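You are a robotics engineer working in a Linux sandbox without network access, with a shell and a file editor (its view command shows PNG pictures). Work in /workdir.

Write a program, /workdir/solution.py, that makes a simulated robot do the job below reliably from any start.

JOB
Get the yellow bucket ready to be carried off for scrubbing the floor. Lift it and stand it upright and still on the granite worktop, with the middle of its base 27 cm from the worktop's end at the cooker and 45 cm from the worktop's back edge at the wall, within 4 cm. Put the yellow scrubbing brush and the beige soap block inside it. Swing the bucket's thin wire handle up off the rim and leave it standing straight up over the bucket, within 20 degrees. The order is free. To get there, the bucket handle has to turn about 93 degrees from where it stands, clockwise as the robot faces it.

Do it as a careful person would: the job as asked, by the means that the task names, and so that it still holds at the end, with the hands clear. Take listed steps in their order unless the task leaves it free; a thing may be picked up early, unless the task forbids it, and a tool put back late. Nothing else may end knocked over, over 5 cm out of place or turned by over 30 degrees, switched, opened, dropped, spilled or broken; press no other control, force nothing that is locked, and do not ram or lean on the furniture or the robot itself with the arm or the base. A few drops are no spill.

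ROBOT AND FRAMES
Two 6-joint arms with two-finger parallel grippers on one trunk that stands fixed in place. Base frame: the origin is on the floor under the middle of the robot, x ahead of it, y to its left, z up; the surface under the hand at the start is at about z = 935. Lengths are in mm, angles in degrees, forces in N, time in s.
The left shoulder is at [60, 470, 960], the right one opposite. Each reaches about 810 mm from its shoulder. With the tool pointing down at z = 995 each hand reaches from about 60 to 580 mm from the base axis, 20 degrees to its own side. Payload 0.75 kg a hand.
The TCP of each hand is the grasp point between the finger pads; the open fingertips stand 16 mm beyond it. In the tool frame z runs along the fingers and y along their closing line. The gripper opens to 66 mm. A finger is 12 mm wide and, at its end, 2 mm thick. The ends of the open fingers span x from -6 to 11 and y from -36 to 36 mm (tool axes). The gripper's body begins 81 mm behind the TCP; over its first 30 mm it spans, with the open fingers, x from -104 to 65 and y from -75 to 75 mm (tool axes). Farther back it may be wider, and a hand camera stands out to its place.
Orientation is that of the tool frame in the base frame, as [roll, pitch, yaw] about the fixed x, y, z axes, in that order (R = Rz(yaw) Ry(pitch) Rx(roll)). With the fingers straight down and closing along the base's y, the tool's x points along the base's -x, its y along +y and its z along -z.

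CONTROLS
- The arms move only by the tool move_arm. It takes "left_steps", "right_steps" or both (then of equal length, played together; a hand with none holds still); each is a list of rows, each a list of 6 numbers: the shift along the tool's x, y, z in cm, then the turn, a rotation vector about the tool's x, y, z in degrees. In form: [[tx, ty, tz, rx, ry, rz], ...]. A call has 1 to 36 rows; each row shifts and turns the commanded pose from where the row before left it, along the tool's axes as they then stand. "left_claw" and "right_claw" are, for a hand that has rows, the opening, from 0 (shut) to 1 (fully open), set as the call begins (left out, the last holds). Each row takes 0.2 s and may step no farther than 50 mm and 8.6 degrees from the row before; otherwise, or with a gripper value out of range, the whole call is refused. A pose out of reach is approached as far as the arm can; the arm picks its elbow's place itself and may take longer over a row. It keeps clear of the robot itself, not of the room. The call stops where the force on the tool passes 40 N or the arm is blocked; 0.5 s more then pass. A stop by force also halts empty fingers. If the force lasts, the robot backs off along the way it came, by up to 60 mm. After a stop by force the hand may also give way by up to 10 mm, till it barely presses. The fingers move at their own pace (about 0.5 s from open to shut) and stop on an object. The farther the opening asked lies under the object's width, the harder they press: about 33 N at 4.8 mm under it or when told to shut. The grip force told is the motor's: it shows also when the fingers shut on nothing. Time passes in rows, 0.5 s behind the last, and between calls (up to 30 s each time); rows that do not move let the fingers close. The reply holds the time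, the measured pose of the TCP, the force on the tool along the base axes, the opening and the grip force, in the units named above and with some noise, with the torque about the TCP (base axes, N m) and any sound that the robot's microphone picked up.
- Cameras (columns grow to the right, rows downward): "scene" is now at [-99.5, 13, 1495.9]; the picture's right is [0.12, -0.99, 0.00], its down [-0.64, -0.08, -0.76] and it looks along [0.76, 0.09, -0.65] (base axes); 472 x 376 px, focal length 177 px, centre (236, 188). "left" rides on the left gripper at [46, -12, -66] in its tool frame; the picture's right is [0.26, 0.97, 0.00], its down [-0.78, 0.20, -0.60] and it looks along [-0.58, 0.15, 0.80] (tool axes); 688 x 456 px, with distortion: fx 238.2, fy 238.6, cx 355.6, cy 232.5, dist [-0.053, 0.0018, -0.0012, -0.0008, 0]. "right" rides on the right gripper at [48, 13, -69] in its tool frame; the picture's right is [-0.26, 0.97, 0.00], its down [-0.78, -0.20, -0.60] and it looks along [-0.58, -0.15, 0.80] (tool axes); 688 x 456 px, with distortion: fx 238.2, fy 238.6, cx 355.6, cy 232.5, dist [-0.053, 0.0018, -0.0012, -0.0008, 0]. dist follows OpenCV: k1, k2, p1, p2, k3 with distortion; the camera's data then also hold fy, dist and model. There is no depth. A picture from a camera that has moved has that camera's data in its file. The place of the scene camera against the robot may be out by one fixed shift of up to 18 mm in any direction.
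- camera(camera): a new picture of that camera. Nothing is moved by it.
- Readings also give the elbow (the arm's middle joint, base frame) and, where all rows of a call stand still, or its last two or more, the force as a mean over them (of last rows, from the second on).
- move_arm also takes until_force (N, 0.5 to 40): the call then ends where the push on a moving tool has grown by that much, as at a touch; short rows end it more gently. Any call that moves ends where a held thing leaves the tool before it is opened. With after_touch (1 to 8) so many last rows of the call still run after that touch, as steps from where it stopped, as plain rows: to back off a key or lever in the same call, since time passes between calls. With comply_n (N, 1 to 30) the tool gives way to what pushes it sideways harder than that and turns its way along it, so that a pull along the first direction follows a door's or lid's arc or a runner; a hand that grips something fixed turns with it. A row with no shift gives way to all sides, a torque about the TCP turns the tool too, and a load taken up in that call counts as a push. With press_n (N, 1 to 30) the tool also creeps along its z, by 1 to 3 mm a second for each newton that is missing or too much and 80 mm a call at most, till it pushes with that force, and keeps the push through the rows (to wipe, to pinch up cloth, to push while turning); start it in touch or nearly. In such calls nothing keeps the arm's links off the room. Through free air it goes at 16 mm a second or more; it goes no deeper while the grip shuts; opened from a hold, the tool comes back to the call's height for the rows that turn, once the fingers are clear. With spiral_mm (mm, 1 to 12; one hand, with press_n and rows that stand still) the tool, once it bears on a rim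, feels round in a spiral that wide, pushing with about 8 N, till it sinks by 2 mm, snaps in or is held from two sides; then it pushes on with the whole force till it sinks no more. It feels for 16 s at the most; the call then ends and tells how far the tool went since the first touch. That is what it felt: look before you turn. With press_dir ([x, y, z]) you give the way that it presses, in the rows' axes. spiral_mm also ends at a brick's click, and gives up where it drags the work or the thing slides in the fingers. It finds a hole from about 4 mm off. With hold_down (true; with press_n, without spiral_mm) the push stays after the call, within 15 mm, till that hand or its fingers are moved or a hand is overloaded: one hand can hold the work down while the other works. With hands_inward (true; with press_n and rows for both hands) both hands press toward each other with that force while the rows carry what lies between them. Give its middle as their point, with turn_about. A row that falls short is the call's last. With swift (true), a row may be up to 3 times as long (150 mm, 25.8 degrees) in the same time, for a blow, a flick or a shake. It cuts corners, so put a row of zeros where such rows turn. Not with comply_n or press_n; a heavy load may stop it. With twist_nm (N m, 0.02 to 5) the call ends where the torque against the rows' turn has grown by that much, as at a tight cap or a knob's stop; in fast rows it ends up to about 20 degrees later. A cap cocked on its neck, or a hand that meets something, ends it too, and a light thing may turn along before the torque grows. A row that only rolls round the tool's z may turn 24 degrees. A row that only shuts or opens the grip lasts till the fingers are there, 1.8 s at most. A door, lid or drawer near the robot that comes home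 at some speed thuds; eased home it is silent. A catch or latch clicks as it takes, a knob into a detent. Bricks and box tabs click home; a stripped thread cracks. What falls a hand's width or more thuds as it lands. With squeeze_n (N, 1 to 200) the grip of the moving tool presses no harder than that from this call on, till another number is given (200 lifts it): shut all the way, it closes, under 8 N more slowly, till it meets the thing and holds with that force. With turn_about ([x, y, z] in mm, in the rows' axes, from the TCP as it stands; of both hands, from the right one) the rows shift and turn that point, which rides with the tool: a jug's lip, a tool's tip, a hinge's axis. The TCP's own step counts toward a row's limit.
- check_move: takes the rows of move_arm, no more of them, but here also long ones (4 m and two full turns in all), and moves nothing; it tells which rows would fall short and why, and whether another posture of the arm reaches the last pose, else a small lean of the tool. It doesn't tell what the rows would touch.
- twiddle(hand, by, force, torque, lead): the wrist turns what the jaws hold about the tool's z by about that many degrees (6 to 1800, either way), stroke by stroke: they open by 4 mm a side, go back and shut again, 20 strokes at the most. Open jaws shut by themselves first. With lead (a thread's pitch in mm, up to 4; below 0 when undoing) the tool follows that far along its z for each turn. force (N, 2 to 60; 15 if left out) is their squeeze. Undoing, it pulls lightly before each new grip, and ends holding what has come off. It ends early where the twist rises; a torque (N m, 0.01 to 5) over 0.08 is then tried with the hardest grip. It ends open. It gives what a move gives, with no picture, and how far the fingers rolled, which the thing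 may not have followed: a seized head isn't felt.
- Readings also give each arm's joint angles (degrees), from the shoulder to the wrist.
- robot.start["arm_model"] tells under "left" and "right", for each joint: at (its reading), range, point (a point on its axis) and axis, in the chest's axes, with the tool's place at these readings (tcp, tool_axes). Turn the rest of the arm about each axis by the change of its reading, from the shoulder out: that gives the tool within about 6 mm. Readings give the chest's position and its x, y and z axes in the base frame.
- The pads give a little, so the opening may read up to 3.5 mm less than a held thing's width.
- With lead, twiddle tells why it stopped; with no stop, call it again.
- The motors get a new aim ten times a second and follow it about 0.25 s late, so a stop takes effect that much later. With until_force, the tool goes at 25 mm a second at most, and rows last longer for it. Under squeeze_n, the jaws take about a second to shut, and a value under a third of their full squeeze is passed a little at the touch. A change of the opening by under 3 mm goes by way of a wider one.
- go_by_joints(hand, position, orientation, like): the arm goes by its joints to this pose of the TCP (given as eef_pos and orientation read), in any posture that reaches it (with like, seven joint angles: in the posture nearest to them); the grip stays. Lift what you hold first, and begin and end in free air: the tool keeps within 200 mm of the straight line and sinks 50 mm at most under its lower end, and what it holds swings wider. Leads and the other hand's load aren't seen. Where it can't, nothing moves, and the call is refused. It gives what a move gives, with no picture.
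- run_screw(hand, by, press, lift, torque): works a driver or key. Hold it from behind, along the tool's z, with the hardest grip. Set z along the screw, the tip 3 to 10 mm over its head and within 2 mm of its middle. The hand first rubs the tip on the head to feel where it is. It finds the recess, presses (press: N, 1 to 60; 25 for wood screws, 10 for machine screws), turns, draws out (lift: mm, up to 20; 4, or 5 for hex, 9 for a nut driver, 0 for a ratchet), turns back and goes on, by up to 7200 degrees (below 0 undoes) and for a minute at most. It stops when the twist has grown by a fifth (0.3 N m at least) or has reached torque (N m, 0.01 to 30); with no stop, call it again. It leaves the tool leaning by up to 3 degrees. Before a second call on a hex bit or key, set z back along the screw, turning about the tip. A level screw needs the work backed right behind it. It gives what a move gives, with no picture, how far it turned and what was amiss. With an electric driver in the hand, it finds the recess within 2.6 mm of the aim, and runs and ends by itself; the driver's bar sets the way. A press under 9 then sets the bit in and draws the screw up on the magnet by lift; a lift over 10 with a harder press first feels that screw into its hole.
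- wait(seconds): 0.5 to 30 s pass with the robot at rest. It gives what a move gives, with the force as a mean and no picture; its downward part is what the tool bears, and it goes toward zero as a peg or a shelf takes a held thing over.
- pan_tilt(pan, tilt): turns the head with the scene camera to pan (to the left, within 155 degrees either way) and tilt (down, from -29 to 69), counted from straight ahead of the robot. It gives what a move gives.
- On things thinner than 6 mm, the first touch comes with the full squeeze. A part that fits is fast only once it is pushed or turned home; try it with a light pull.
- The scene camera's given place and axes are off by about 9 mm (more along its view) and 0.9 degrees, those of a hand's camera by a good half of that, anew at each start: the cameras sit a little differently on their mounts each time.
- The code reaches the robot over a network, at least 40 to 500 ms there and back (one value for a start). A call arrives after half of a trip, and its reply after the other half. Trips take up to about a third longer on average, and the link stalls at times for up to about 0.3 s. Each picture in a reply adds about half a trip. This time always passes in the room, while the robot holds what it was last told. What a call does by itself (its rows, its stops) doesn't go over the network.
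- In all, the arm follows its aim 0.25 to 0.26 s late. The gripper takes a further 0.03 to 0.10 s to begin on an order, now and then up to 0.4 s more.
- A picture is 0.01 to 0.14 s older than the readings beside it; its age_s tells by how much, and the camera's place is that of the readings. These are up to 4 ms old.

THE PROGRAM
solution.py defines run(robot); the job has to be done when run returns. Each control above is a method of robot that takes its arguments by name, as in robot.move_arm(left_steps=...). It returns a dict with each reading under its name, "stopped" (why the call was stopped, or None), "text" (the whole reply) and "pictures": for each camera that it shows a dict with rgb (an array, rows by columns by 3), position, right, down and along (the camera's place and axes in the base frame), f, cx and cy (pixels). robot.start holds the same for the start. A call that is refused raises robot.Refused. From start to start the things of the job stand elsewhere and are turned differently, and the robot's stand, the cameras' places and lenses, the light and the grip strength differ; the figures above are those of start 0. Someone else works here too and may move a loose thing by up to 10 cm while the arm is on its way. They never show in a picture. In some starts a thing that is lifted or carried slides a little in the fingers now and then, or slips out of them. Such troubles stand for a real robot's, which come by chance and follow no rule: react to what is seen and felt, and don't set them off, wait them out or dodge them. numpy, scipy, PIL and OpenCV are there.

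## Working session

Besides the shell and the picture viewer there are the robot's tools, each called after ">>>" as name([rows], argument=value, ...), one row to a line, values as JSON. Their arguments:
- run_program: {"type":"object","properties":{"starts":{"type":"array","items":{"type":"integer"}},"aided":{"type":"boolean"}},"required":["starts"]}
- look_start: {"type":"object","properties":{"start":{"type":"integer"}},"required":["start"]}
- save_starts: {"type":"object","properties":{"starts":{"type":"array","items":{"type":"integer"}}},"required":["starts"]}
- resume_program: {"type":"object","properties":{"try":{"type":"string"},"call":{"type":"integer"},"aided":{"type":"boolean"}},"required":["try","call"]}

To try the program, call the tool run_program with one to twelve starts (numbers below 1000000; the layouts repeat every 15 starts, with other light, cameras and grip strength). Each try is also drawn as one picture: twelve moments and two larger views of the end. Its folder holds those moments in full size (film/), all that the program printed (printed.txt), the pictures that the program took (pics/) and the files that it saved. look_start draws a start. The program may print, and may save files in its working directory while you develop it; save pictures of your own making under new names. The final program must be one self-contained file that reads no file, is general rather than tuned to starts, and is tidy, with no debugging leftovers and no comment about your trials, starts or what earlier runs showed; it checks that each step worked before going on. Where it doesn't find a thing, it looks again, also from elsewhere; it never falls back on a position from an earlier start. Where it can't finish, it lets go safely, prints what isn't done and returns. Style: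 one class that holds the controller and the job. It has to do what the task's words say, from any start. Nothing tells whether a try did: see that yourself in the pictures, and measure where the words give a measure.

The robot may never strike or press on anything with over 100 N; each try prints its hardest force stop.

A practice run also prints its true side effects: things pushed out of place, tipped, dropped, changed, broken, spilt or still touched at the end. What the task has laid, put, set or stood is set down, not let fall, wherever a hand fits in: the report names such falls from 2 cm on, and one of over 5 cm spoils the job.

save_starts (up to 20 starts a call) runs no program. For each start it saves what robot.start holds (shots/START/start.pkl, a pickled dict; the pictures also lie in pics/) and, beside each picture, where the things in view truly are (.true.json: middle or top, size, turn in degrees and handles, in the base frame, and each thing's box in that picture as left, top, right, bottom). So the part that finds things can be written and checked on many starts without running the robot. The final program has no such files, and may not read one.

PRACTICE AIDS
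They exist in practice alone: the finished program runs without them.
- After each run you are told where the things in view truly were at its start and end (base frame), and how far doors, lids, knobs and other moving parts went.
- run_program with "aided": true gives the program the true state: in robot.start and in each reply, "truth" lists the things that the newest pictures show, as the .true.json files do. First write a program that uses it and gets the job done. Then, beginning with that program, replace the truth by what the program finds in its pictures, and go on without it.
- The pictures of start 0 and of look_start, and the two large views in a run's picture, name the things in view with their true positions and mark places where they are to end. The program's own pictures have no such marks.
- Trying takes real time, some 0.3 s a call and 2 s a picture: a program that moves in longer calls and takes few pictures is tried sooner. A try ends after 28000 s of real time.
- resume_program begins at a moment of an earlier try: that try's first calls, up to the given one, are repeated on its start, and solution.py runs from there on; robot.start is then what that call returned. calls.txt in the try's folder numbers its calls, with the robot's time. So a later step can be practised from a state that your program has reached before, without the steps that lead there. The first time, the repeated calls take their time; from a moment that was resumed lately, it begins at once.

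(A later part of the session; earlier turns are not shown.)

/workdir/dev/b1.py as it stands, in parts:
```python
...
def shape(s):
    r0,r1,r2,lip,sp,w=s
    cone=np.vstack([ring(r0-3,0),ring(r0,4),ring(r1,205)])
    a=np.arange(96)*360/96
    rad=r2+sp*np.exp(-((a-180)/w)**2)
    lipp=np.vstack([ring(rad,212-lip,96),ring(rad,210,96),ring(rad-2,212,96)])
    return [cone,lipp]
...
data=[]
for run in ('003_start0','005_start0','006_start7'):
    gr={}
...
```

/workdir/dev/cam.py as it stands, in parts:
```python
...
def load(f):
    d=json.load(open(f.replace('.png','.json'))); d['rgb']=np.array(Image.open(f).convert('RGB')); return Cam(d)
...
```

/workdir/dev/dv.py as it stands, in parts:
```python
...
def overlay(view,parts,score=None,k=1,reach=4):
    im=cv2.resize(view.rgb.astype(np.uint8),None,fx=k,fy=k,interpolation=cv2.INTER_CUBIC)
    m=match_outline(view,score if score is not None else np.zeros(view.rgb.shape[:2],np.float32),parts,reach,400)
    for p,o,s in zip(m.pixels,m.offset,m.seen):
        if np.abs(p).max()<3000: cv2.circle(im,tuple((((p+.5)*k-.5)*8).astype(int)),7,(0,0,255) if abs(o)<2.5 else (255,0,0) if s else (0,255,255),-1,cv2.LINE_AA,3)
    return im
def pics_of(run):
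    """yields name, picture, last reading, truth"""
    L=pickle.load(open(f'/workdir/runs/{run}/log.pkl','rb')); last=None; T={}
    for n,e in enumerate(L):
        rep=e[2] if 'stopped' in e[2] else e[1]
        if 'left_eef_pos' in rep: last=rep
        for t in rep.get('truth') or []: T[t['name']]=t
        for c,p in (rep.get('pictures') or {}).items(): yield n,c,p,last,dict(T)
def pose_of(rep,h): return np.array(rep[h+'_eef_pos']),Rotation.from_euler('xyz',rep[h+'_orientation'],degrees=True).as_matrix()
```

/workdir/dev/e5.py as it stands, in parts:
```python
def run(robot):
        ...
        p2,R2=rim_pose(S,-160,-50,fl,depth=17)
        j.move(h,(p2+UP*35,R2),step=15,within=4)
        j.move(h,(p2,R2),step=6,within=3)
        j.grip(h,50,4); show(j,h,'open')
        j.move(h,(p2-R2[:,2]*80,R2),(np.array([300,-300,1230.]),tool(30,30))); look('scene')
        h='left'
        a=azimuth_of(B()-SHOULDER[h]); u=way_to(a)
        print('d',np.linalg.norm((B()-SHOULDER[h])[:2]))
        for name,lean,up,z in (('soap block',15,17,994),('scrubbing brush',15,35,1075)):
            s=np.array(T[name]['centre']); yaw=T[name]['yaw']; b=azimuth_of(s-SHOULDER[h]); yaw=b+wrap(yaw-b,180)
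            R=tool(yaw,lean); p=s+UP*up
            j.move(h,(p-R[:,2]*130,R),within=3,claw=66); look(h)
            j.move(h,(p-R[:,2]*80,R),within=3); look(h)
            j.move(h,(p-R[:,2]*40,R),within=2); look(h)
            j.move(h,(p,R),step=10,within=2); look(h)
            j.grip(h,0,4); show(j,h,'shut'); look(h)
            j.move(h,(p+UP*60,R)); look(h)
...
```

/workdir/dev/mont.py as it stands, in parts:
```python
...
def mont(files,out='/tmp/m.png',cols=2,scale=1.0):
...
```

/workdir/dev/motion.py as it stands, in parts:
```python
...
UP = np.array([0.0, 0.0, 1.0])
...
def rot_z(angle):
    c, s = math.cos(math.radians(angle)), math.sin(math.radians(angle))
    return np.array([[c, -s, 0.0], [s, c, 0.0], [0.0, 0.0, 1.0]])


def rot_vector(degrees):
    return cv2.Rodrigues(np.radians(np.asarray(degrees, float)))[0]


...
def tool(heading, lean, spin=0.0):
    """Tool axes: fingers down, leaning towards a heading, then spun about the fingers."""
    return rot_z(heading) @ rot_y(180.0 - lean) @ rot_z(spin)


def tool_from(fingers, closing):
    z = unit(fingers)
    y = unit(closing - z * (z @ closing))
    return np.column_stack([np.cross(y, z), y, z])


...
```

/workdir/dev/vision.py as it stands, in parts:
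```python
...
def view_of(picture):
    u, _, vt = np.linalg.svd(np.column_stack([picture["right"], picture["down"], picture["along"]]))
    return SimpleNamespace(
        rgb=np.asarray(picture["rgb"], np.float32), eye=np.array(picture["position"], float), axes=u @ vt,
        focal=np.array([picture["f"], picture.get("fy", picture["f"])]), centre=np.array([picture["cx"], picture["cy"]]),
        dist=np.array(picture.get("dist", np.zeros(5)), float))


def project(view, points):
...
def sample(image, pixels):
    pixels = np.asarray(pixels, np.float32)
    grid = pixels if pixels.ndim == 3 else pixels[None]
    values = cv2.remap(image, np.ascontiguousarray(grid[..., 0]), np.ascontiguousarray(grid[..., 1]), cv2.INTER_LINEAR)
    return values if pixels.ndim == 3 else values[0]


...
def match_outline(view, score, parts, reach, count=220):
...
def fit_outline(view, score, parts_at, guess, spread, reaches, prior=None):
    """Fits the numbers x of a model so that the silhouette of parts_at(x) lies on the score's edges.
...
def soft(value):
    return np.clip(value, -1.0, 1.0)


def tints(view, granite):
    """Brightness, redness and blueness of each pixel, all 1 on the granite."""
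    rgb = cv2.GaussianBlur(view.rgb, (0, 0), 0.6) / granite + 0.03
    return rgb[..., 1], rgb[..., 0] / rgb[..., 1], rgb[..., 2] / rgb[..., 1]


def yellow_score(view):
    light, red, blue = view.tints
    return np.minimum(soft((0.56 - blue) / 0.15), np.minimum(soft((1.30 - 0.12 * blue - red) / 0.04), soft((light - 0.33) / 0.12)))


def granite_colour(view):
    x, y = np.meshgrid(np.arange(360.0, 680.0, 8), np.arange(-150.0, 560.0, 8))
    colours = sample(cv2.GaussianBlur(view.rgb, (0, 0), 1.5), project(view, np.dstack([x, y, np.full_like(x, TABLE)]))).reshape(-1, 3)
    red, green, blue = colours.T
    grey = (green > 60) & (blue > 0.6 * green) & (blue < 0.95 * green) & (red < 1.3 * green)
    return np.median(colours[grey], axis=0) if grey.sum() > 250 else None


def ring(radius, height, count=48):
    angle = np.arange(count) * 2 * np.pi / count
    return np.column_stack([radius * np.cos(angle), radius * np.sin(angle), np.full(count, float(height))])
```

```bash
cd /workdir; head -20 runs/007_start0/printed.txt | cut -c1-200
```

```text
#23 shut r p=[ 374.5 -175.7 1143.2] e=[ 1.3 -0.5 -0.8] F=[2 0 8] w=6.3  B[472, -145, 1055]y176t0 S[439, 344, 968]y-25t0 R[575, 287, 991]y91t0 H93
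#24 lift r p=[ 374.4 -176.3 1175.7] e=[ 1.2 -1.1 -3.3] F=[-14  -6 -12] w=6.1  B[468, -151, 1081]y174t4 S[439, 344, 968]y-25t0 R[575, 287, 991]y91t0 H93
#29 open r p=[ 333.1   70.8 1142.8] e=[-0.1  1.  -1.2] F=[-3 -5  0] w=50.4  B[430, 99, 1055]y175t0 S[439, 344, 968]y-25t0 R[575, 287, 991]y91t0 H93
d 523.9666019890963
#40 shut l p=[437.8 343.2 984.5] e=[-1.2 -0.8 -0.5] F=[2 1 6] w=0.0  B[430, 99, 1055]y175t0 S[468, 424, 968]y-26t0 R[575, 287, 991]y91t0 H93
#48 over l p=[ 431.9   95.3 1200.1] e=[-1.6 -0.2  0.1] F=[-14  16 -17] w=0.0  B[430, 99, 1055]y175t0 S[468, 424, 968]y-26t0 R[575, 287, 991]y91t0 H93
#50 in l p=[ 432.1   95.5 1118.2] e=[-1.4  0.  -1.8] F=[1 0 4] w=0.0  B[430, 99, 1055]y175t0 S[468, 424, 968]y-26t0 R[575, 287, 991]y91t0 H93
#51 in l p=[ 431.7   95.9 1013.1] e=[-1.8  0.4 -0.9] F=[ 2 -3  6] w=0.0  B[430, 99, 1055]y175t0 S[468, 424, 968]y-26t0 R[575, 287, 991]y91t0 H93
#54 down l p=[432.1  95.8 992.9] e=[-1.4  0.3 -1.1] F=[ 2 -3  6] w=0.0  B[430, 99, 1055]y175t0 S[468, 424, 968]y-26t0 R[575, 287, 991]y91t0 H93
#56 open l p=[432.2  96.2 990.9] e=[-1.3  0.7 -3.1] F=[ 2 -2  5] w=65.7  B[430, 99, 1055]y175t0 S[468, 424, 968]y-26t0 R[575, 287, 991]y91t0 H93
#58 out l p=[ 385.5  140.3 1250. ] e=[-2.1 -1.2  0. ] F=[ 10 -11  14] w=65.7  B[430, 99, 1055]y175t0 S[468, 424, 968]y-26t0 R[575, 287, 991]y91t0 H93
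#72 shut l p=[ 529.2  301.5 1028.1] e=[-45.8  14.5   2.1] F=[-1  1  0] w=0.0  B[430, 99, 1055]y175t0 S[468, 424, 968]y-26t0 R[582, 294, 991]y90t0 H93
#84 over l p=[ 456.4  214.1 1171.3] e=[ 22.9 118.6 -28.7] F=[18 -7 12] w=0.0  B[430, 99, 1055]y175t0 S[468, 424, 968]y-26t0 R[582, 294, 991]y90t0 H93
#86 in l p=[ 448.2  235.9 1158.9] e=[0. 0. 0.] F=[-16   6 -13] w=0.0 stopped in row 5 (left hand): the force on the tool passed its limit at 40 N (the readings are from after the stop); the commanded 
#89 in l p=[ 430.7   86.1 1092.5] e=[ 1.2 -0.4 -2.5] F=[-14  14 -10] w=0.0  B[412, -60, 1055]y171t0 S[468, 424, 968]y-26t0 R[582, 294, 991]y90t0 H93
#92 down l p=[ 426.    38.2 1087.9] e=[ 10.5 101.7  12.9] F=[-2  6  1] w=0.0  B[406, -108, 1055]y170t0 S[468, 424, 968]y-26t0 R[582, 294, 991]y90t0 H93
#94 open l p=[ 425.2   37.3 1087.9] e=[  9.7 100.8  12.9] F=[-2  3  1] w=44.9  B[399, -125, 1055]y175t0 S[468, 424, 968]y-26t0 R[582, 294, 991]y90t0 H93
#96 out l p=[ 424.6   36.4 1087.8] e=[  68.   118.9 -162.2] F=[-3  6  0] w=44.9  B[399, -126, 1055]y175t0 S[468, 424, 968]y-26t0 R[582, 294, 991]y90t0 H93
hook 88.0 [-45.3  31.6  37.7 -35.3  74.7 134.9] None
#116 under l p=[ 435.6   93.2 1083.5] e=[ 36.4 106.5 -75.6] F=[-6  5 -5] w=65.9  B[395, -134, 1055]y178t0 S[468, 424, 968]y-26t0 R[582, 294, 991]y90t0 H93
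```

View /workdir/runs/007_start0/film.png

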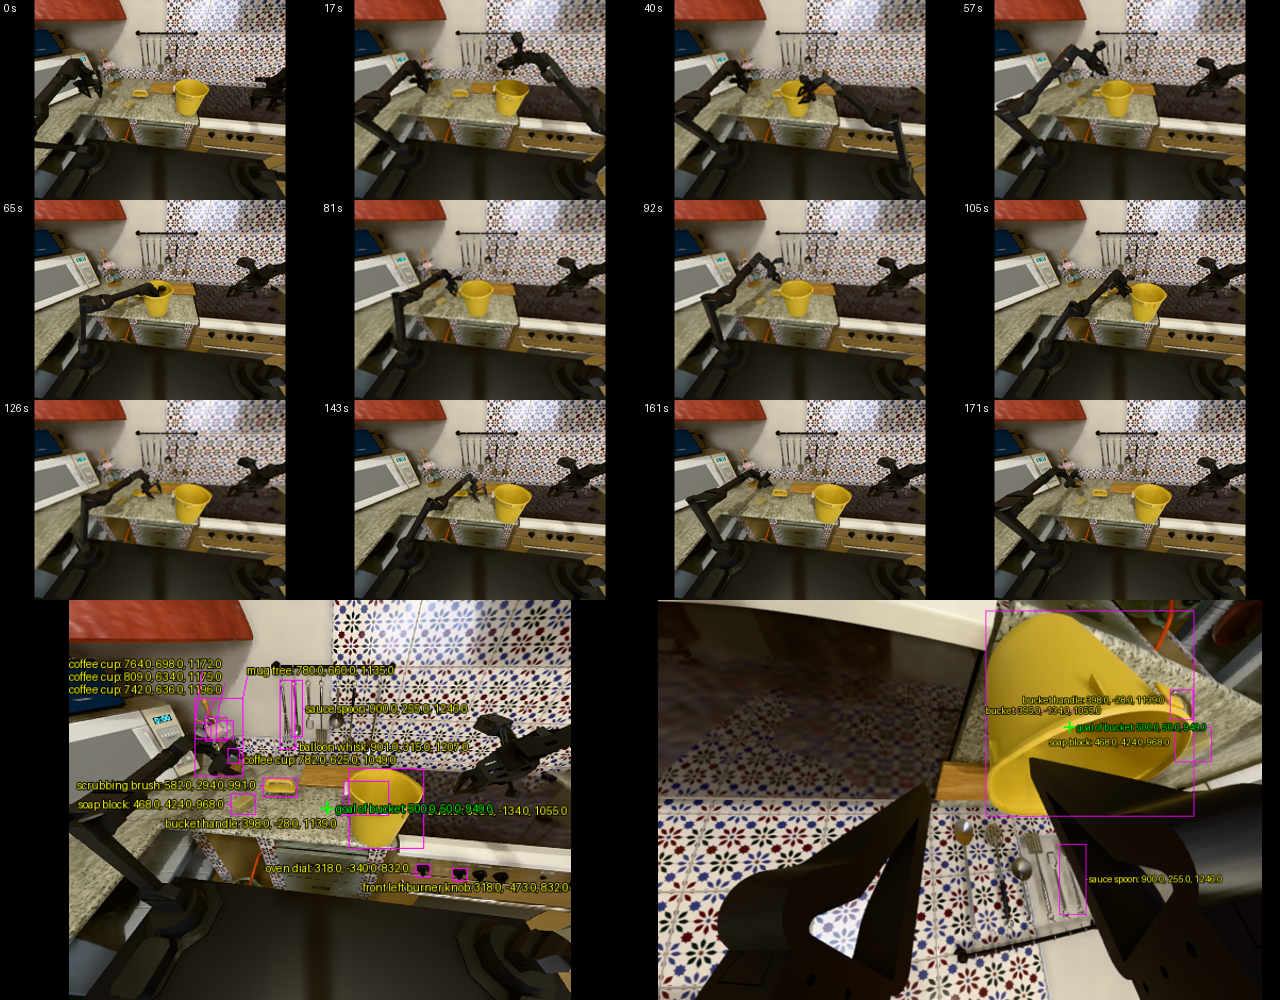

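```bash
cd /workdir/dev; cat > c3.py <<'E'
for f in ('motion','vision','devtools','dv'): exec(open(f+'.py').read())
L=pickle.load(open('../runs/007_start0/log.pkl','rb'))
for n,(name,k,rep) in enumerate(L[:75]):
    if n<28: continue
    s=[t['centre'] for t in rep.get('truth',[]) if t['name']=='soap block']
    print(n,name,k.get('camera',''),rep.get('time'),rep.get('left_eef_pos',''),s)
ims=[p['rgb'] for n,c,p,last,T in pics_of('007_start0') if c=='left' and 30<n<74]
print(len(ims))
mont([np.asarray(i,np.uint8) for i in ims[:4]+ims[-5:]],cols=3,scale=0.8)
E
python c3.py
```

```text
28 move_arm  38.2 [403.4, 469.1, 1121.2] [[439.0, 344.0, 968.0]]
29 move_arm  39.8 [403.4, 469.1, 1121.2] [[439.0, 344.0, 968.0]]
30 move_arm  43.4 [403.4, 469.1, 1121.2] [[439.0, 344.0, 968.0]]
31 camera scene None  [[439.0, 344.0, 968.0]]
32 move_arm  45.3 [409.0, 358.7, 1111.4] [[439.0, 344.0, 968.0]]
33 camera left None  [[439.0, 344.0, 968.0]]
34 move_arm  46.5 [420.6, 352.6, 1063.3] [[439.0, 344.0, 968.0]]
35 camera left None  [[439.0, 344.0, 968.0]]
36 move_arm  47.6 [429.3, 348.3, 1025.5] [[443.0, 357.0, 968.0]]
37 camera left None  [[448.0, 369.0, 968.0]]
38 move_arm  49.4 [437.9, 343.8, 986.2] [[468.0, 424.0, 968.0]]
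39 camera left None  [[468.0, 424.0, 968.0]]
40 move_arm  51.4 [437.8, 343.2, 984.5] [[468.0, 424.0, 968.0]]
41 camera left None  [[468.0, 424.0, 968.0]]
42 move_arm  52.5 [438.9, 342.1, 1045.8] [[468.0, 424.0, 968.0]]
43 camera left None  [[468.0, 424.0, 968.0]]
44 move_arm  56.6 [385.7, 143.0, 1279.7] [[468.0, 424.0, 968.0]]
45 camera left None  [[468.0, 424.0, 968.0]]
46 move_arm  58.1 [431.9, 95.3, 1200.1] [[468.0, 424.0, 968.0]]
47 camera left None  [[468.0, 424.0, 968.0]]
48 camera scene None  [[468.0, 424.0, 968.0]]
49 move_arm  60.2 [432.1, 95.5, 1118.2] [[468.0, 424.0, 968.0]]
50 camera left None  [[468.0, 424.0, 968.0]]
51 move_arm  63.2 [431.7, 95.9, 1013.1] [[468.0, 424.0, 968.0]]
52 move_arm  64.6 [432.1, 95.8, 992.9] [[468.0, 424.0, 968.0]]
53 camera left None  [[468.0, 424.0, 968.0]]
54 camera scene None  [[468.0, 424.0, 968.0]]
55 move_arm  66.7 [432.2, 96.2, 990.9] [[468.0, 424.0, 968.0]]
56 camera left None  [[468.0, 424.0, 968.0]]
57 move_arm  70.0 [385.5, 140.3, 1250.0] [[468.0, 424.0, 968.0]]
58 camera left None  [[468.0, 424.0, 968.0]]
59 move_arm  71.8 [288.6, 238.7, 1251.1] [[468.0, 424.0, 968.0]]
60 move_arm  74.3 [513.3, 304.4, 1171.7] [[468.0, 424.0, 968.0]]
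61 camera left None  [[468.0, 424.0, 968.0]]
62 move_arm  75.5 [523.5, 289.2, 1108.7] [[468.0, 424.0, 968.0]]
63 camera left None  [[468.0, 424.0, 968.0]]
64 move_arm  76.7 [525.6, 277.2, 1069.6] [[468.0, 424.0, 968.0]]
65 camera left None  [[468.0, 424.0, 968.0]]
66 move_arm  78.3 [526.2, 266.2, 1037.7] [[468.0, 424.0, 968.0]]
67 move_arm  79.3 [529.0, 292.3, 1031.7] [[468.0, 424.0, 968.0]]
68 move_arm  80.3 [529.2, 295.3, 1030.7] [[468.0, 424.0, 968.0]]
69 move_arm  81.3 [528.9, 297.3, 1029.8] [[468.0, 424.0, 968.0]]
70 move_arm  82.3 [529.2, 298.8, 1029.5] [[468.0, 424.0, 968.0]]
71 camera left None  [[468.0, 424.0, 968.0]]
72 move_arm  84.2 [529.2, 301.5, 1028.1] [[468.0, 424.0, 968.0]]
73 camera left None  [[468.0, 424.0, 968.0]]
74 move_arm  85.6 [522.1, 269.9, 1106.9] [[468.0, 424.0, 968.0]]
17
```

View /tmp/m.png

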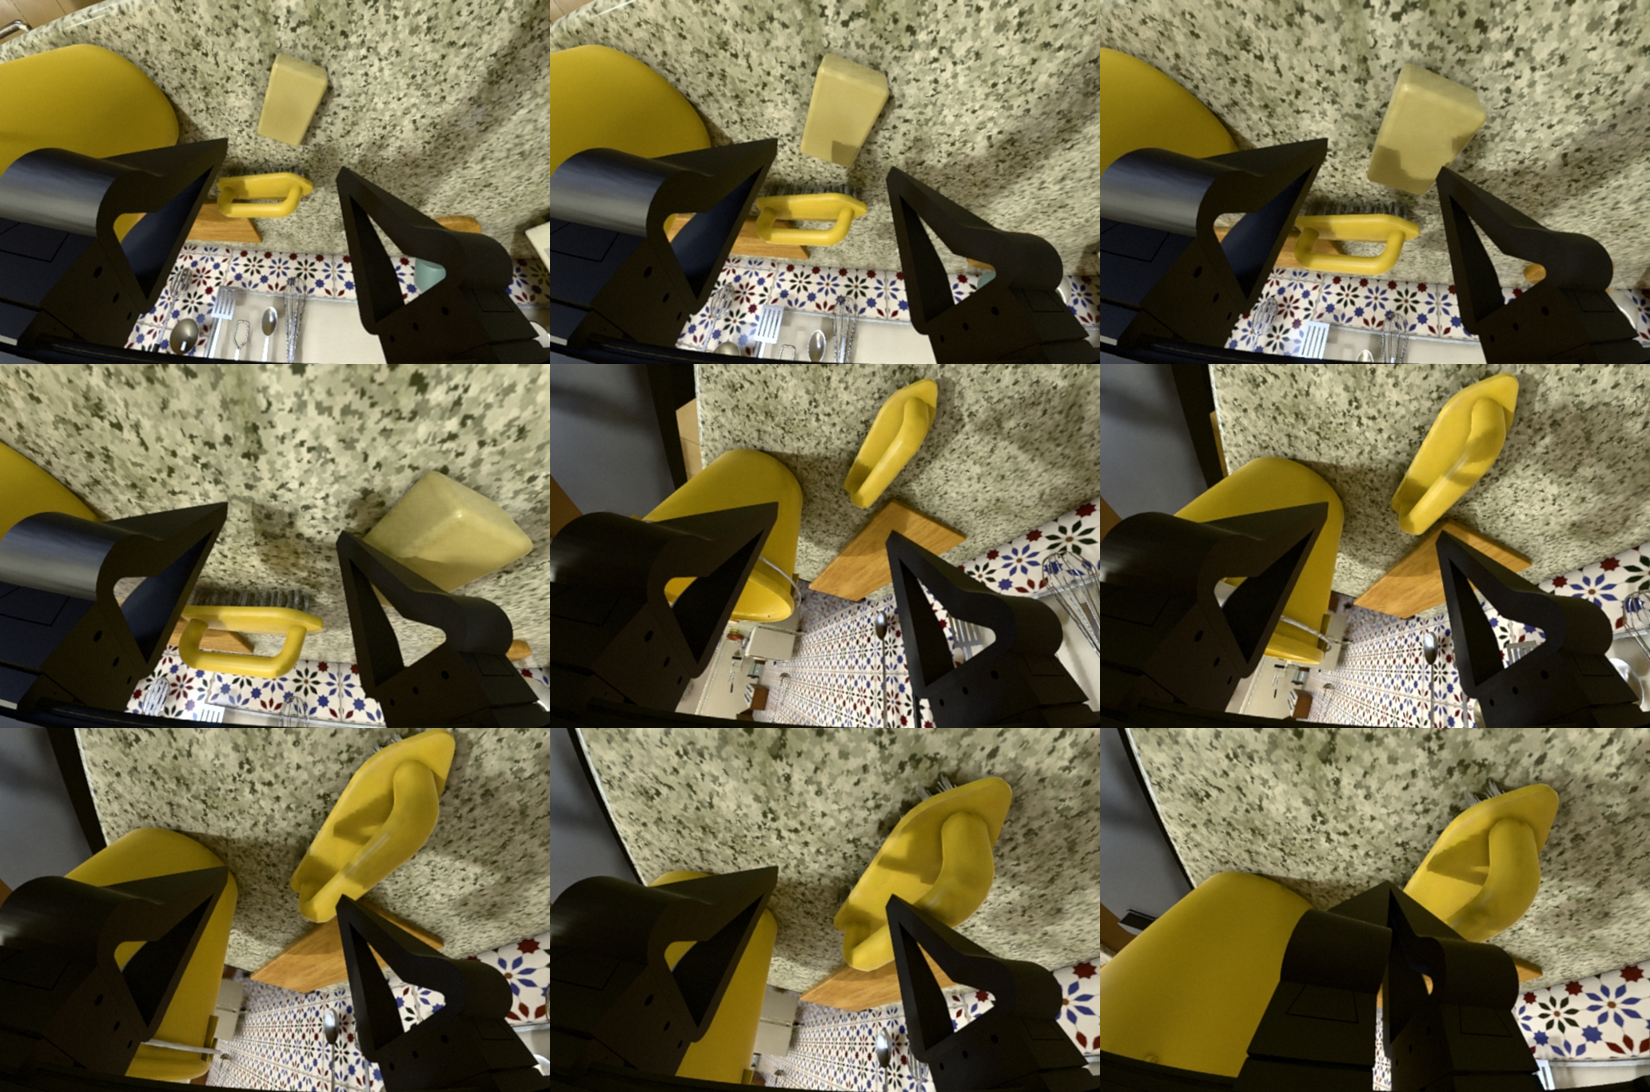

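```bash
cd /workdir/dev; cat > b2.py <<'E'
for f in ('motion','vision','devtools','dv'): exec(open(f+'.py').read())
def fingers(s,w):
    x0,x1,t,xb0,xb1,tb,gb,g0=s
    one=np.array([[x0,0,16],[x1,0,16],[x0,t,16],[x1,t,16],[xb0,gb,-40],[xb1,gb,-40],[xb0,tb,-40],[xb1,tb,-40]])+[0,w/2+g0,0]
    return [one,one*[1,-1,1]]
def placed(parts,x,p,R,eye):
    E=rot_vector(x[3:6])
    return [((q-x[:3])@R.T+p-eye)@(R@E@R.T)+eye for q in parts]
def dark(v):
    l=cv2.medianBlur(v.tints[0],3)
    return soft((0.45-l)/0.2)
s0=s=np.array([-4,6,2,-14,21,19,2,0.]); ns=len(s)
data=[]
for i in range(15):
    st=pickle.load(open(f'../shots/{i}/start.pkl','rb')); v=view_of(st['pictures']['left']); v.tints=tints(v,granite_colour(v))
    data.append([i,v,dark(v),*pose_of(st,'left'),st['left_gripper_width']])
g={}
for n,c,p,last,T in pics_of('007_start0'):
    if c!='scene' and 0<n<19:
        v=view_of(p); gg=granite_colour(v); g[c]=gg if gg is not None else g.get(c,g['left']); v.tints=tints(v,g[c]); data.append([0 if c=='left' else 15,v,dark(v),*pose_of(last,c),last[c+'_gripper_width']]); print(n,c,last[c+'_gripper_width'],gg)
X=np.zeros((16,6))
for it in range(7):
    if it<3:
      for d in data[:15]+[data[19]]:
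        X[d[0]],q,h=fit_outline(d[1],d[2],lambda x:placed(fingers(s,d[5]),x,d[3],d[4],d[1].eye),np.zeros(6),[4,4,4,.5,.5,.5],(40,24,14,8,4))
    ms=[match_outline(d[1],d[2],placed(fingers(s,d[5]),X[d[0]],d[3],d[4],d[1].eye),12 if it<4 else 4) for d in data]
    def res(z):
        out=[(z[:ns]-s0)/2,(z[ns:].reshape(16,6)/[3,3,3,.4,.4,.4]).ravel()]
        for k,(d,m) in enumerate(zip(data,ms)):
            x=z[ns+6*d[0]:ns+6+6*d[0]]; ok=~np.isnan(m.offset); C=np.vstack(placed(fingers(z[:ns],d[5]),x,d[3],d[4],d[1].eye))
            P=C[m.a]+(C[m.b]-C[m.a])*m.share[:,None]
            out+=[(((project(d[1],P)-m.pixels)*m.normals).sum(1)-m.offset)[ok]*(0.4 if k<15 else .6)]
        return np.concatenate(out)
    z=least_squares(res,np.r_[s,X.ravel()],loss='soft_l1',max_nfev=8).x; s=z[:ns]; X=z[ns:].reshape(16,6)
    print(s)
print(X.T); print(X.mean(0),X.std(0))
mont([overlay(d[1],placed(fingers(s,d[5]),X[d[0]],d[3],d[4],d[1].eye),d[2])[120:456,50:660] for d in data[3:4]+data[15:]],cols=3,scale=0.9)
E
python b2.py
```

```text
3 left 65.9 [164.9 160.8 124.9]
5 left 39.9 [154.7 150.7 116.8]
7 left 19.9 [157.3 153.3 118.5]
9 left 0.0 [167.  162.9 126.2]
12 right 65.9 None
14 right 39.9 None
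16 right 19.9 None
18 right 0.0 None
[ -3.3   6.4   1.6 -19.6  19.5  20.6   3.5   0.4]
[ -2.9   6.8   1.4 -21.5  19.5  21.3   4.5   0.2]
[ -2.7   6.9   1.5 -22.1  19.6  21.5   4.8   0. ]
[ -2.6   7.    1.7 -22.5  19.7  21.5   5.   -0.1]
[ -3.1   6.8   1.  -21.9  19.1  22.7   4.6   0.2]
[ -3.3   6.7   0.6 -21.7  18.8  23.1   4.6   0.3]
[ -3.4   6.8   0.1 -21.6  18.7  23.3   4.5   0.3]
[[  6.8   5.2   3.6   2.4   1.9   2.8  -5.6  -1.8  -2.9   1.6 -10.1  -8.    6.9  -4.3  -0.1   2.7]
 [ -1.7   1.1   4.1   4.1   0.3  -0.6   0.7   1.4   0.5  -0.8   0.3  -2.3   4.4   3.2  -1.3  -2. ]
 [-14.6  -5.   -2.4   0.1  -4.   -8.2   2.2  -4.8  -1.2  -6.8   8.6  -6.8 -11.3  -1.7   3.5  -1.5]
 [  0.1  -0.1  -0.3  -0.1  -0.2   0.1   0.    0.4  -0.    0.   -0.9   0.2  -0.1   0.1   0.1   0.6]
 [  0.4  -0.3   0.5  -0.4   0.1   0.1  -0.2   0.2  -0.2  -0.3  -0.   -0.1  -0.2  -0.1  -0.2   0.3]
 [ -0.   -0.2  -0.1  -0.    0.5  -0.1  -0.3  -0.5  -0.9  -0.2   0.3  -0.2  -0.4  -0.1   0.1   0.3]]
[ 0.1  0.7 -3.4 -0.  -0.  -0.1] [4.9 2.2 5.5 0.3 0.2 0.3]
```

View /tmp/m.png

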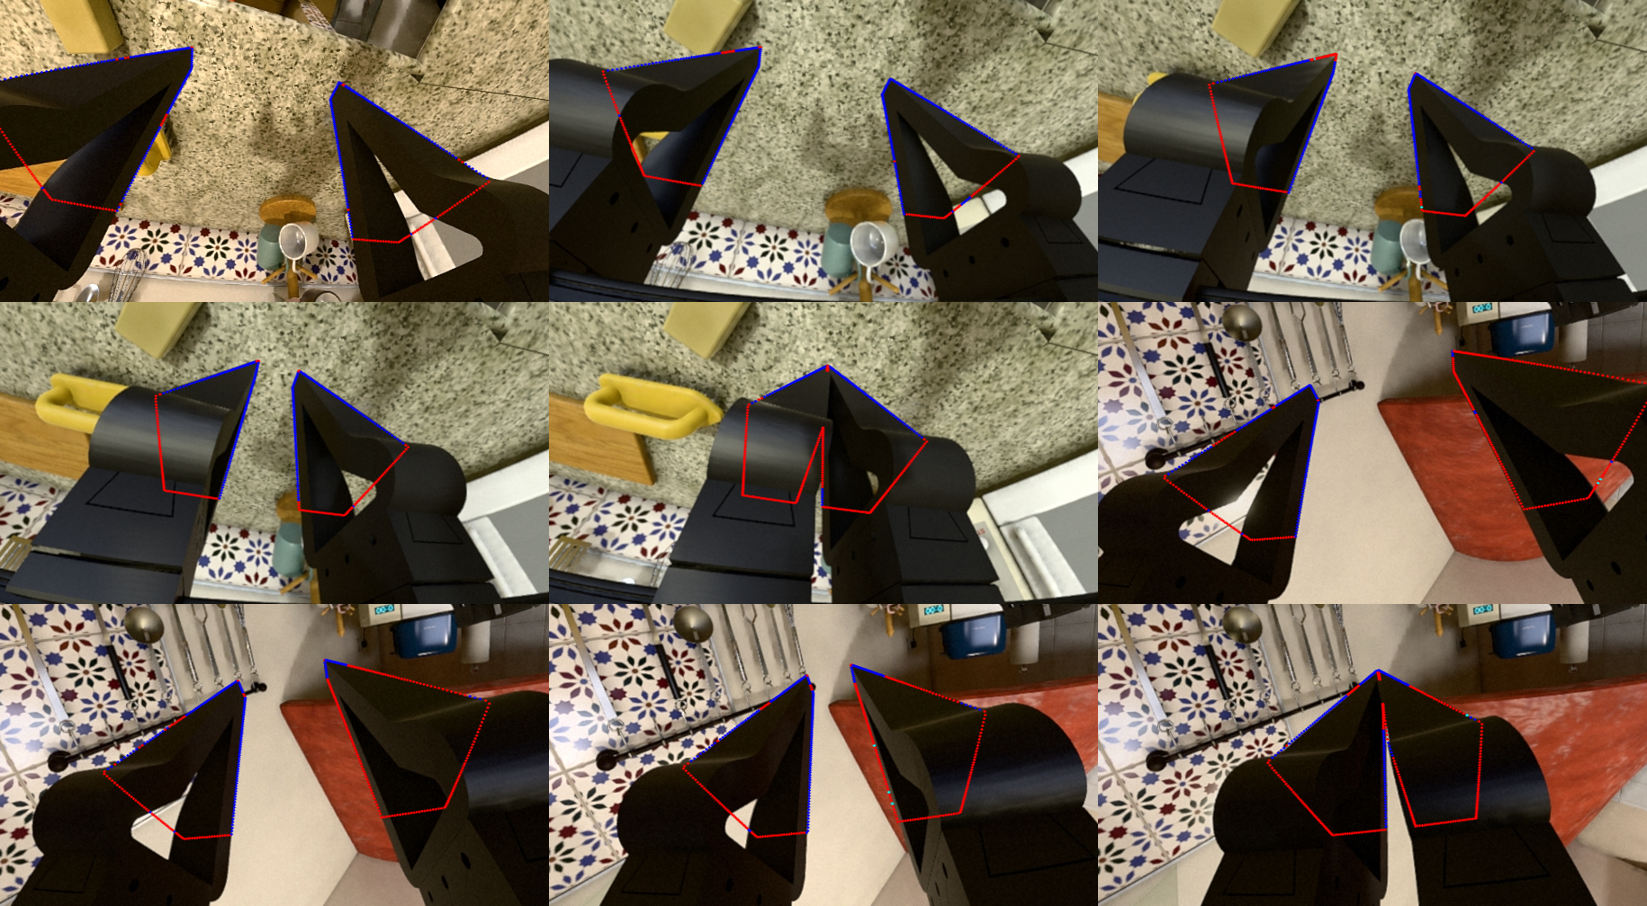

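```bash
cd /workdir/dev; cat > c4.py <<'E'
for f in ('motion','vision','devtools','dv'): exec(open(f+'.py').read())
ims=[]
for run in ('003_start0','005_start0','006_start7','007_start0'):
  for n,c,p,last,T in pics_of(run):
    if c!='left' or 'scrubbing brush' not in T: continue
    v=view_of(p); b=np.array(T['scrubbing brush']['centre']); d=np.linalg.norm(b-v.eye); uv=project(v,b)
    if d<270 and 30<uv[0]<660 and 20<uv[1]<420:
        A=tool_from(b-v.eye,UP); A=np.column_stack([-A[:,0],-A[:,1]])
        x,y=np.meshgrid(np.arange(-110,110,.6),np.arange(-75,75,.6))
        im=sample(v.rgb,project(v,b+np.dstack([x,y])@A.T)).astype(np.uint8).copy()
        cv2.putText(im,f'{run[:3]} {n}',(3,14),0,.5,(255,0,0)); ims.append(im)
print(len(ims)); mont(ims[:20],cols=4)
E
python c4.py
```

```text
19
```

View /tmp/m.png

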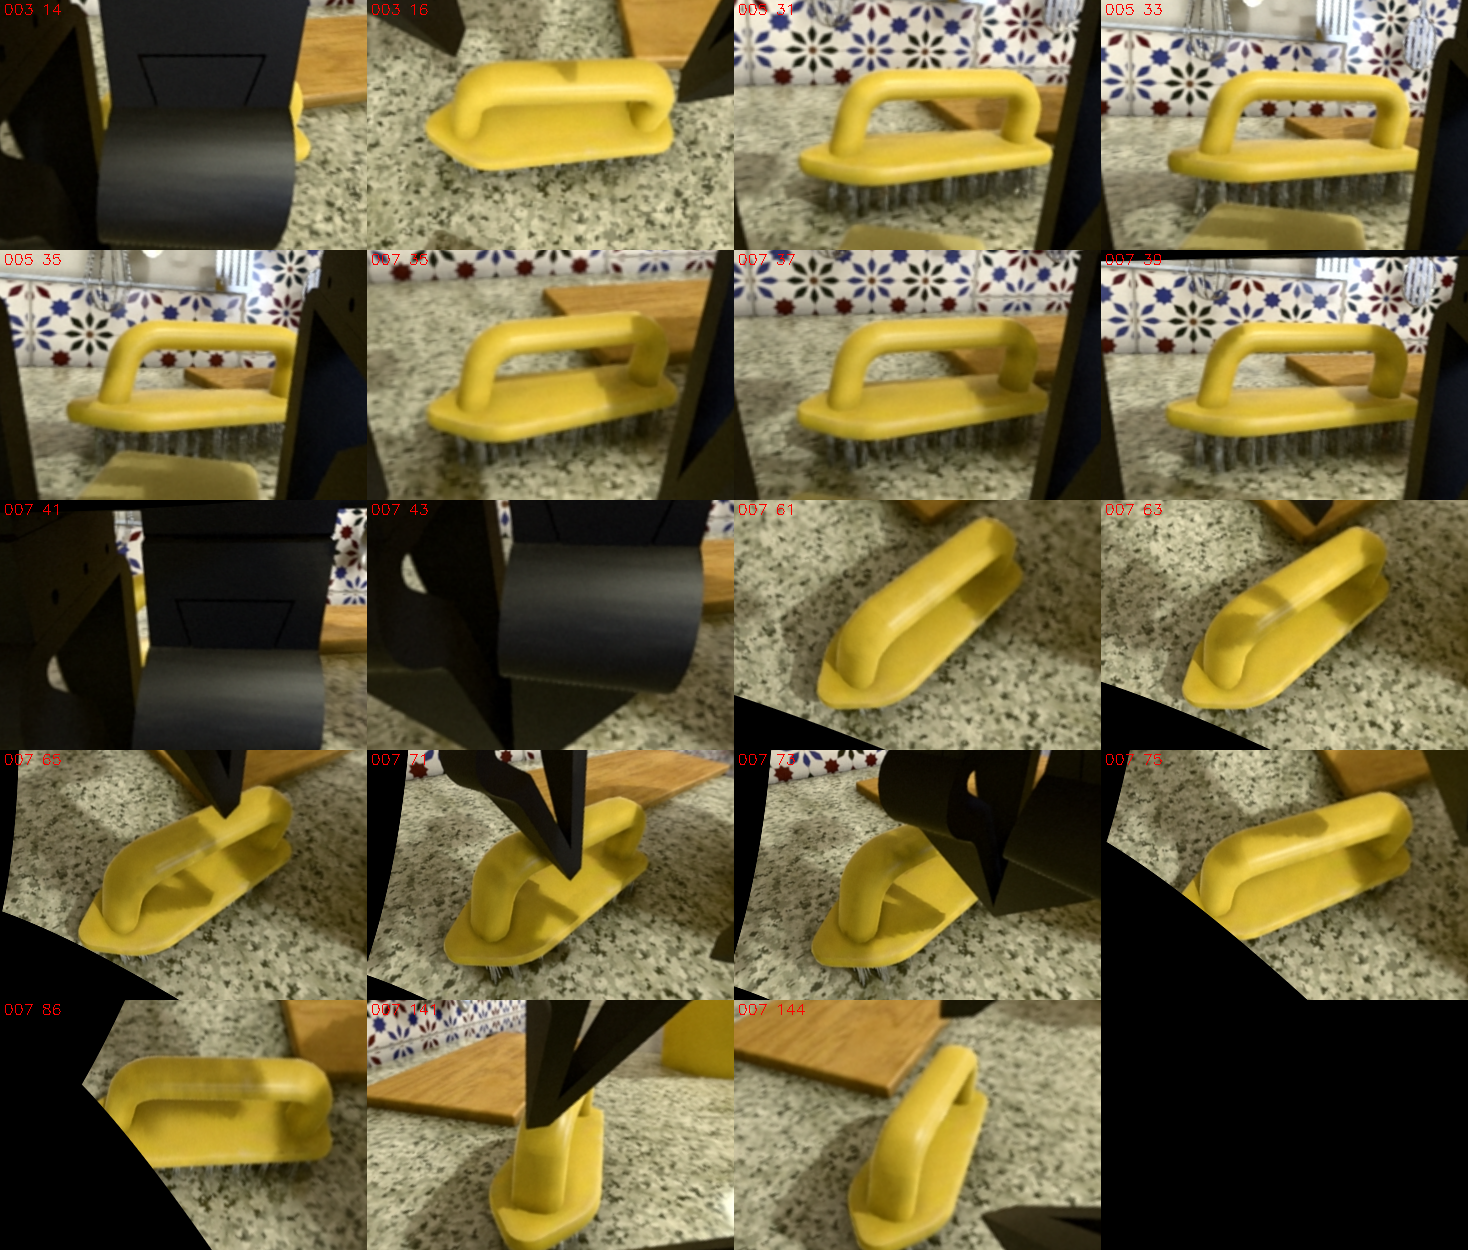

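```bash
cd /workdir/dev; cat >> vision.py <<'E'


def finger_parts(opening, whole=False):
    """The two fingers in tool axes: their pointed halves, or with whole also their backs."""
    def block(x0, x1, y0, y1, z):
        return np.array([[x, opening / 2 + y, z] for x in (x0, x1) for y in (y0, y1)], float)

    parts = [np.vstack([block(-3.4, 6.8, 0.3, 1.2, 16), block(-21.6, 18.9, 4.8, 23.3, -40)])]
    if whole:
        parts.append(np.vstack([block(-21.6, 23, 4.8, 27, -38), block(-26, 30, 4, 34, -46), block(-26, 30, 4, 42, -60)]))
    return parts + [part * [1, -1, 1] for part in parts]


def hand_view(picture, pose, opening, mount, granite):
    view = view_of(picture)
    view.tcp, view.tool = pose
    view.eye = view.eye + view.tool @ mount
    view.tints = tints(view, granite)
    hidden = np.zeros(view.rgb.shape[:2], np.uint8)
    for part in finger_parts(opening, whole=True):
        cv2.fillConvexPoly(hidden, cv2.convexHull(project(view, part @ view.tool.T + view.tcp).astype(np.int32)), 1)
    view.free = 1.0 - cv2.dilate(hidden, np.ones((9, 9))).astype(np.float32)
    return view


def fit_mount(view, opening):
    """How far the hand camera stands from its given place, in tool axes, as its picture of the fingers tells."""
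    light, red, blue = view.tints
    dark = soft((0.45 - cv2.medianBlur(light * np.maximum(red, 1.0), 3)) / 0.2)
    return fit_outline(view, dark, lambda x: [(part - x) @ view.tool.T + view.tcp for part in finger_parts(opening)],
                       np.zeros(3), [6, 4, 6], (40, 24, 14, 8, 4))


def as_seen(view, parts, x):
    """Parts set at x[:3] and turned by x[3], as they look to a camera whose hand is tilted by x[4:6] unread."""
    turn, tilt = rot_z(x[3]), rot_vector([x[4], x[5], 0.0])
    return [(part @ turn.T + x[:3] - view.tcp) @ tilt + view.tcp for part in parts]
E
cat > c5.py <<'E'
for f in ('motion','vision','devtools','dv'): exec(open(f+'.py').read())
def views(run,cams=('left',)):
    g={}; mount={}
    for n,c,p,last,T in pics_of(run):
        if c not in cams or last is None: continue
        if c not in g:
            gg=granite_colour(view_of(p))
            if gg is None: continue
            g[c]=gg
        if c not in mount:
            m,q,h=fit_mount(hand_view(p,pose_of(last,c),last[c+'_gripper_width'],np.zeros(3),g[c]),last[c+'_gripper_width'])
            if h>90: mount[c]=m
        yield n,hand_view(p,pose_of(last,c),last[c+'_gripper_width'],mount.get(c,np.zeros(3)),g[c]),T
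def brush(s):
    zb,zt,w,xs,xn,wn,cb,f0,f1,f2,b0,b1,b2,z1,rx,ry=s
    poly=np.array([[-81.5,w-cb],[-81.5+cb*.3,w-cb*.3],[-81.5+cb,w],[xs-14,w],[xs,w-3],[xn,wn],[81.5,3]]); poly=np.vstack([poly,poly*[1,-1]])
    inner=poly*[1-2.5/81.5,1-2.5/w]
    plate=np.vstack([np.column_stack([q,np.full(len(q),z)]) for q,z in ((inner,zb),(poly,zb+3),(poly,zt-4),(inner,zt))])
    ball=np.vstack([ring(math.cos(a),math.sin(a),8) for a in np.radians([-75,-35,0,35,75])])[:,[0,2,1]]*[rx,ry,rx]
    nodes=[(f0,zt-2),(f1,z1),(f2,84-rx),(b2,84-rx),(b1,z1),(b0,zt-2)]
    balls=[ball+[x,0,z] for x,z in nodes]
    return [plate]+[np.vstack(p) for p in zip(balls,balls[1:])]
if __name__=='__main__':
  s0=s=np.array([24,38,31.5,48,77,10,10,52,45,30,-67,-66,-52,65,8.5,12.]); ns=len(s)
  data=[]
  for run in ('005_start0','006_start7','007_start0'):
    for n,v,T in views(run):
        if 'scrubbing brush' not in T: continue
        b=T['scrubbing brush']; x0=np.array([*b['centre'][:2],949,b['yaw'],0,0]); sc=yellow_score(v)*v.free
        if np.linalg.norm(v.eye-x0[:3])>330: continue
        x,q,hits=fit_outline(v,sc,lambda x:as_seen(v,brush(s),x),x0,[10,10,8,3,3,3],(24,12,6,3))
        if hits>100 and q>.5: data.append([run,n,v,sc,x0,x])
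  for it in range(4):
    ms=[match_outline(d[2],d[3],as_seen(d[2],brush(s),d[5]),5) for d in data]
    def res(z):
        out=[(z[:ns]-s0)/2]; B=brush(z[:ns])
        for i,(d,m) in enumerate(zip(data,ms)):
            x=z[ns+6*i:ns+6+6*i]; ok=~np.isnan(m.offset); C=np.vstack(as_seen(d[2],B,x))
            P=C[m.a]+(C[m.b]-C[m.a])*m.share[:,None]
            out+=[(((project(d[2],P)-m.pixels)*m.normals).sum(1)-m.offset)[ok],(x-d[4])/[6,6,6,2,3,3]]
        return np.concatenate(out)
    z=least_squares(res,np.concatenate([s]+[d[5] for d in data]),loss='soft_l1',max_nfev=6).x; s=z[:ns]
    for i,d in enumerate(data): d[5]=z[ns+6*i:ns+6+6*i]
    print(s)
  for d in data: print(d[0],d[1],d[5]-d[4])
  ims=[]
  for d in data[:12]:
    im=overlay(d[2],as_seen(d[2],brush(s),d[5]),d[3]); im[d[2].free<.5]+=np.array([40,0,0],np.uint8); ims.append(im)
  mont(ims,cols=3,scale=0.85)
E
python c5.py
```

```text
[ 24.7  36.6  31.   53.2  76.8  10.7  10.   55.   47.7  34.  -67.9 -67.2 -52.3  64.8   9.6  12.5]
[ 25.8  36.6  30.9  55.6  77.2  10.5  10.   56.7  46.7  33.9 -68.5 -65.7 -53.1  66.7   9.2  12.8]
[ 25.4  37.6  30.6  53.3  76.8  10.3  10.   57.   46.5  33.9 -67.7 -65.8 -52.9  67.1   9.2  13. ]
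[ 25.   36.8  30.2  54.4  76.9  10.2  10.   56.6  46.7  33.4 -66.5 -66.7 -52.7  67.1   9.1  12.9]
007_start0 35 [ 1.5 -8.4  8.  -0.7 -2.7 -2.1]
```

View /tmp/m.png

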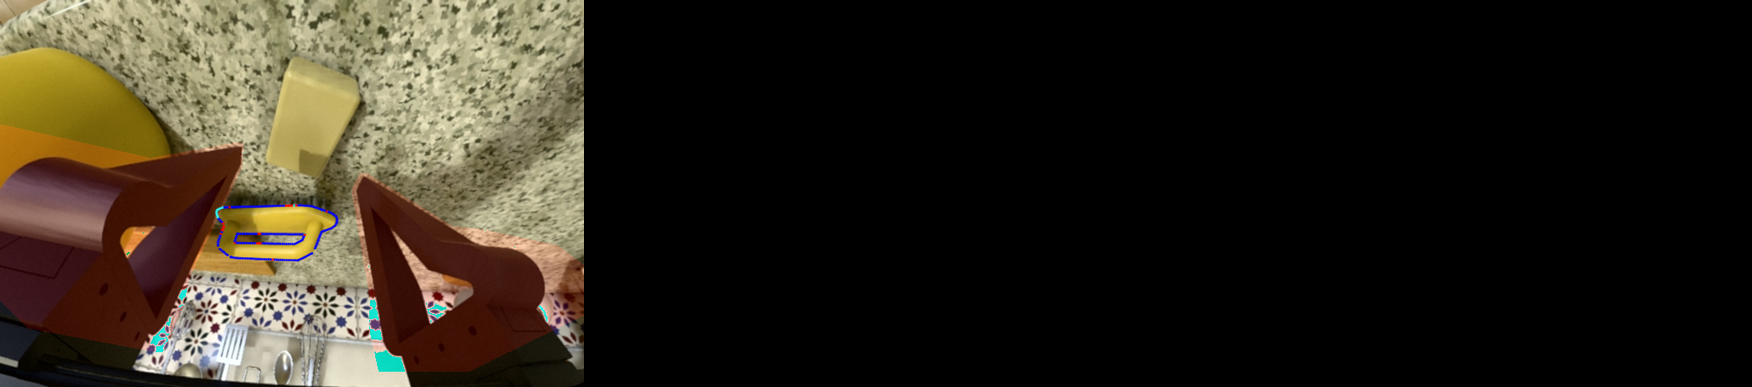

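```bash
cd /workdir/dev; sed -i 's/if hits>100 and q>.5/if hits>45 and q>.5/' c5.py; python c5.py
```

```text
[ 24.7  36.7  28.8  55.3  75.9   9.7  12.8  57.8  49.   35.8 -66.9 -65.9 -52.5  66.    8.5  13.6]
[ 25.9  36.7  27.8  56.4  77.3   9.2  12.7  58.4  49.5  37.8 -63.9 -64.  -51.6  66.8   8.1  14.4]
[ 26.3  36.8  27.6  57.2  78.    8.8  12.3  58.6  49.5  38.1 -62.8 -63.7 -52.1  66.9   7.9  14.7]
[ 26.5  37.   27.4  57.3  78.2   8.4  12.   58.8  49.8  38.2 -62.3 -63.5 -52.9  67.1   7.8  14.9]
005_start0 29 [-10.9 -10.7   0.6  -0.4  -3.5   1.9]
005_start0 31 [-9.3 -9.9 14.   0.6 -4.5 -3.8]
005_start0 33 [ -7.1 -11.6  -2.8  -0.4  -2.3   1.8]
005_start0 35 [ -6.4 -11.7  -2.8  -0.4  -2.3   1.8]
007_start0 35 [ -9.1 -10.1   1.1   1.1  -3.8   1.9]
007_start0 37 [-7.6 -9.7  5.2 -0.1 -3.3 -0.6]
007_start0 39 [ -5.9 -10.6  -2.   -0.7  -2.6   1.4]
007_start0 61 [-13.1   7.7  -8.1  -2.    2.6   5.9]
007_start0 63 [-9.   0.4 -7.3 -1.5  0.6  6.4]
007_start0 86 [-13.5 -18.7 -10.8   1.7  -5.1   6.1]
007_start0 141 [-10.   -1.9  -3.   -0.2  -3.9   7.1]
007_start0 144 [-21.9  -4.4  -7.6   0.2  -4.4   7.9]
```

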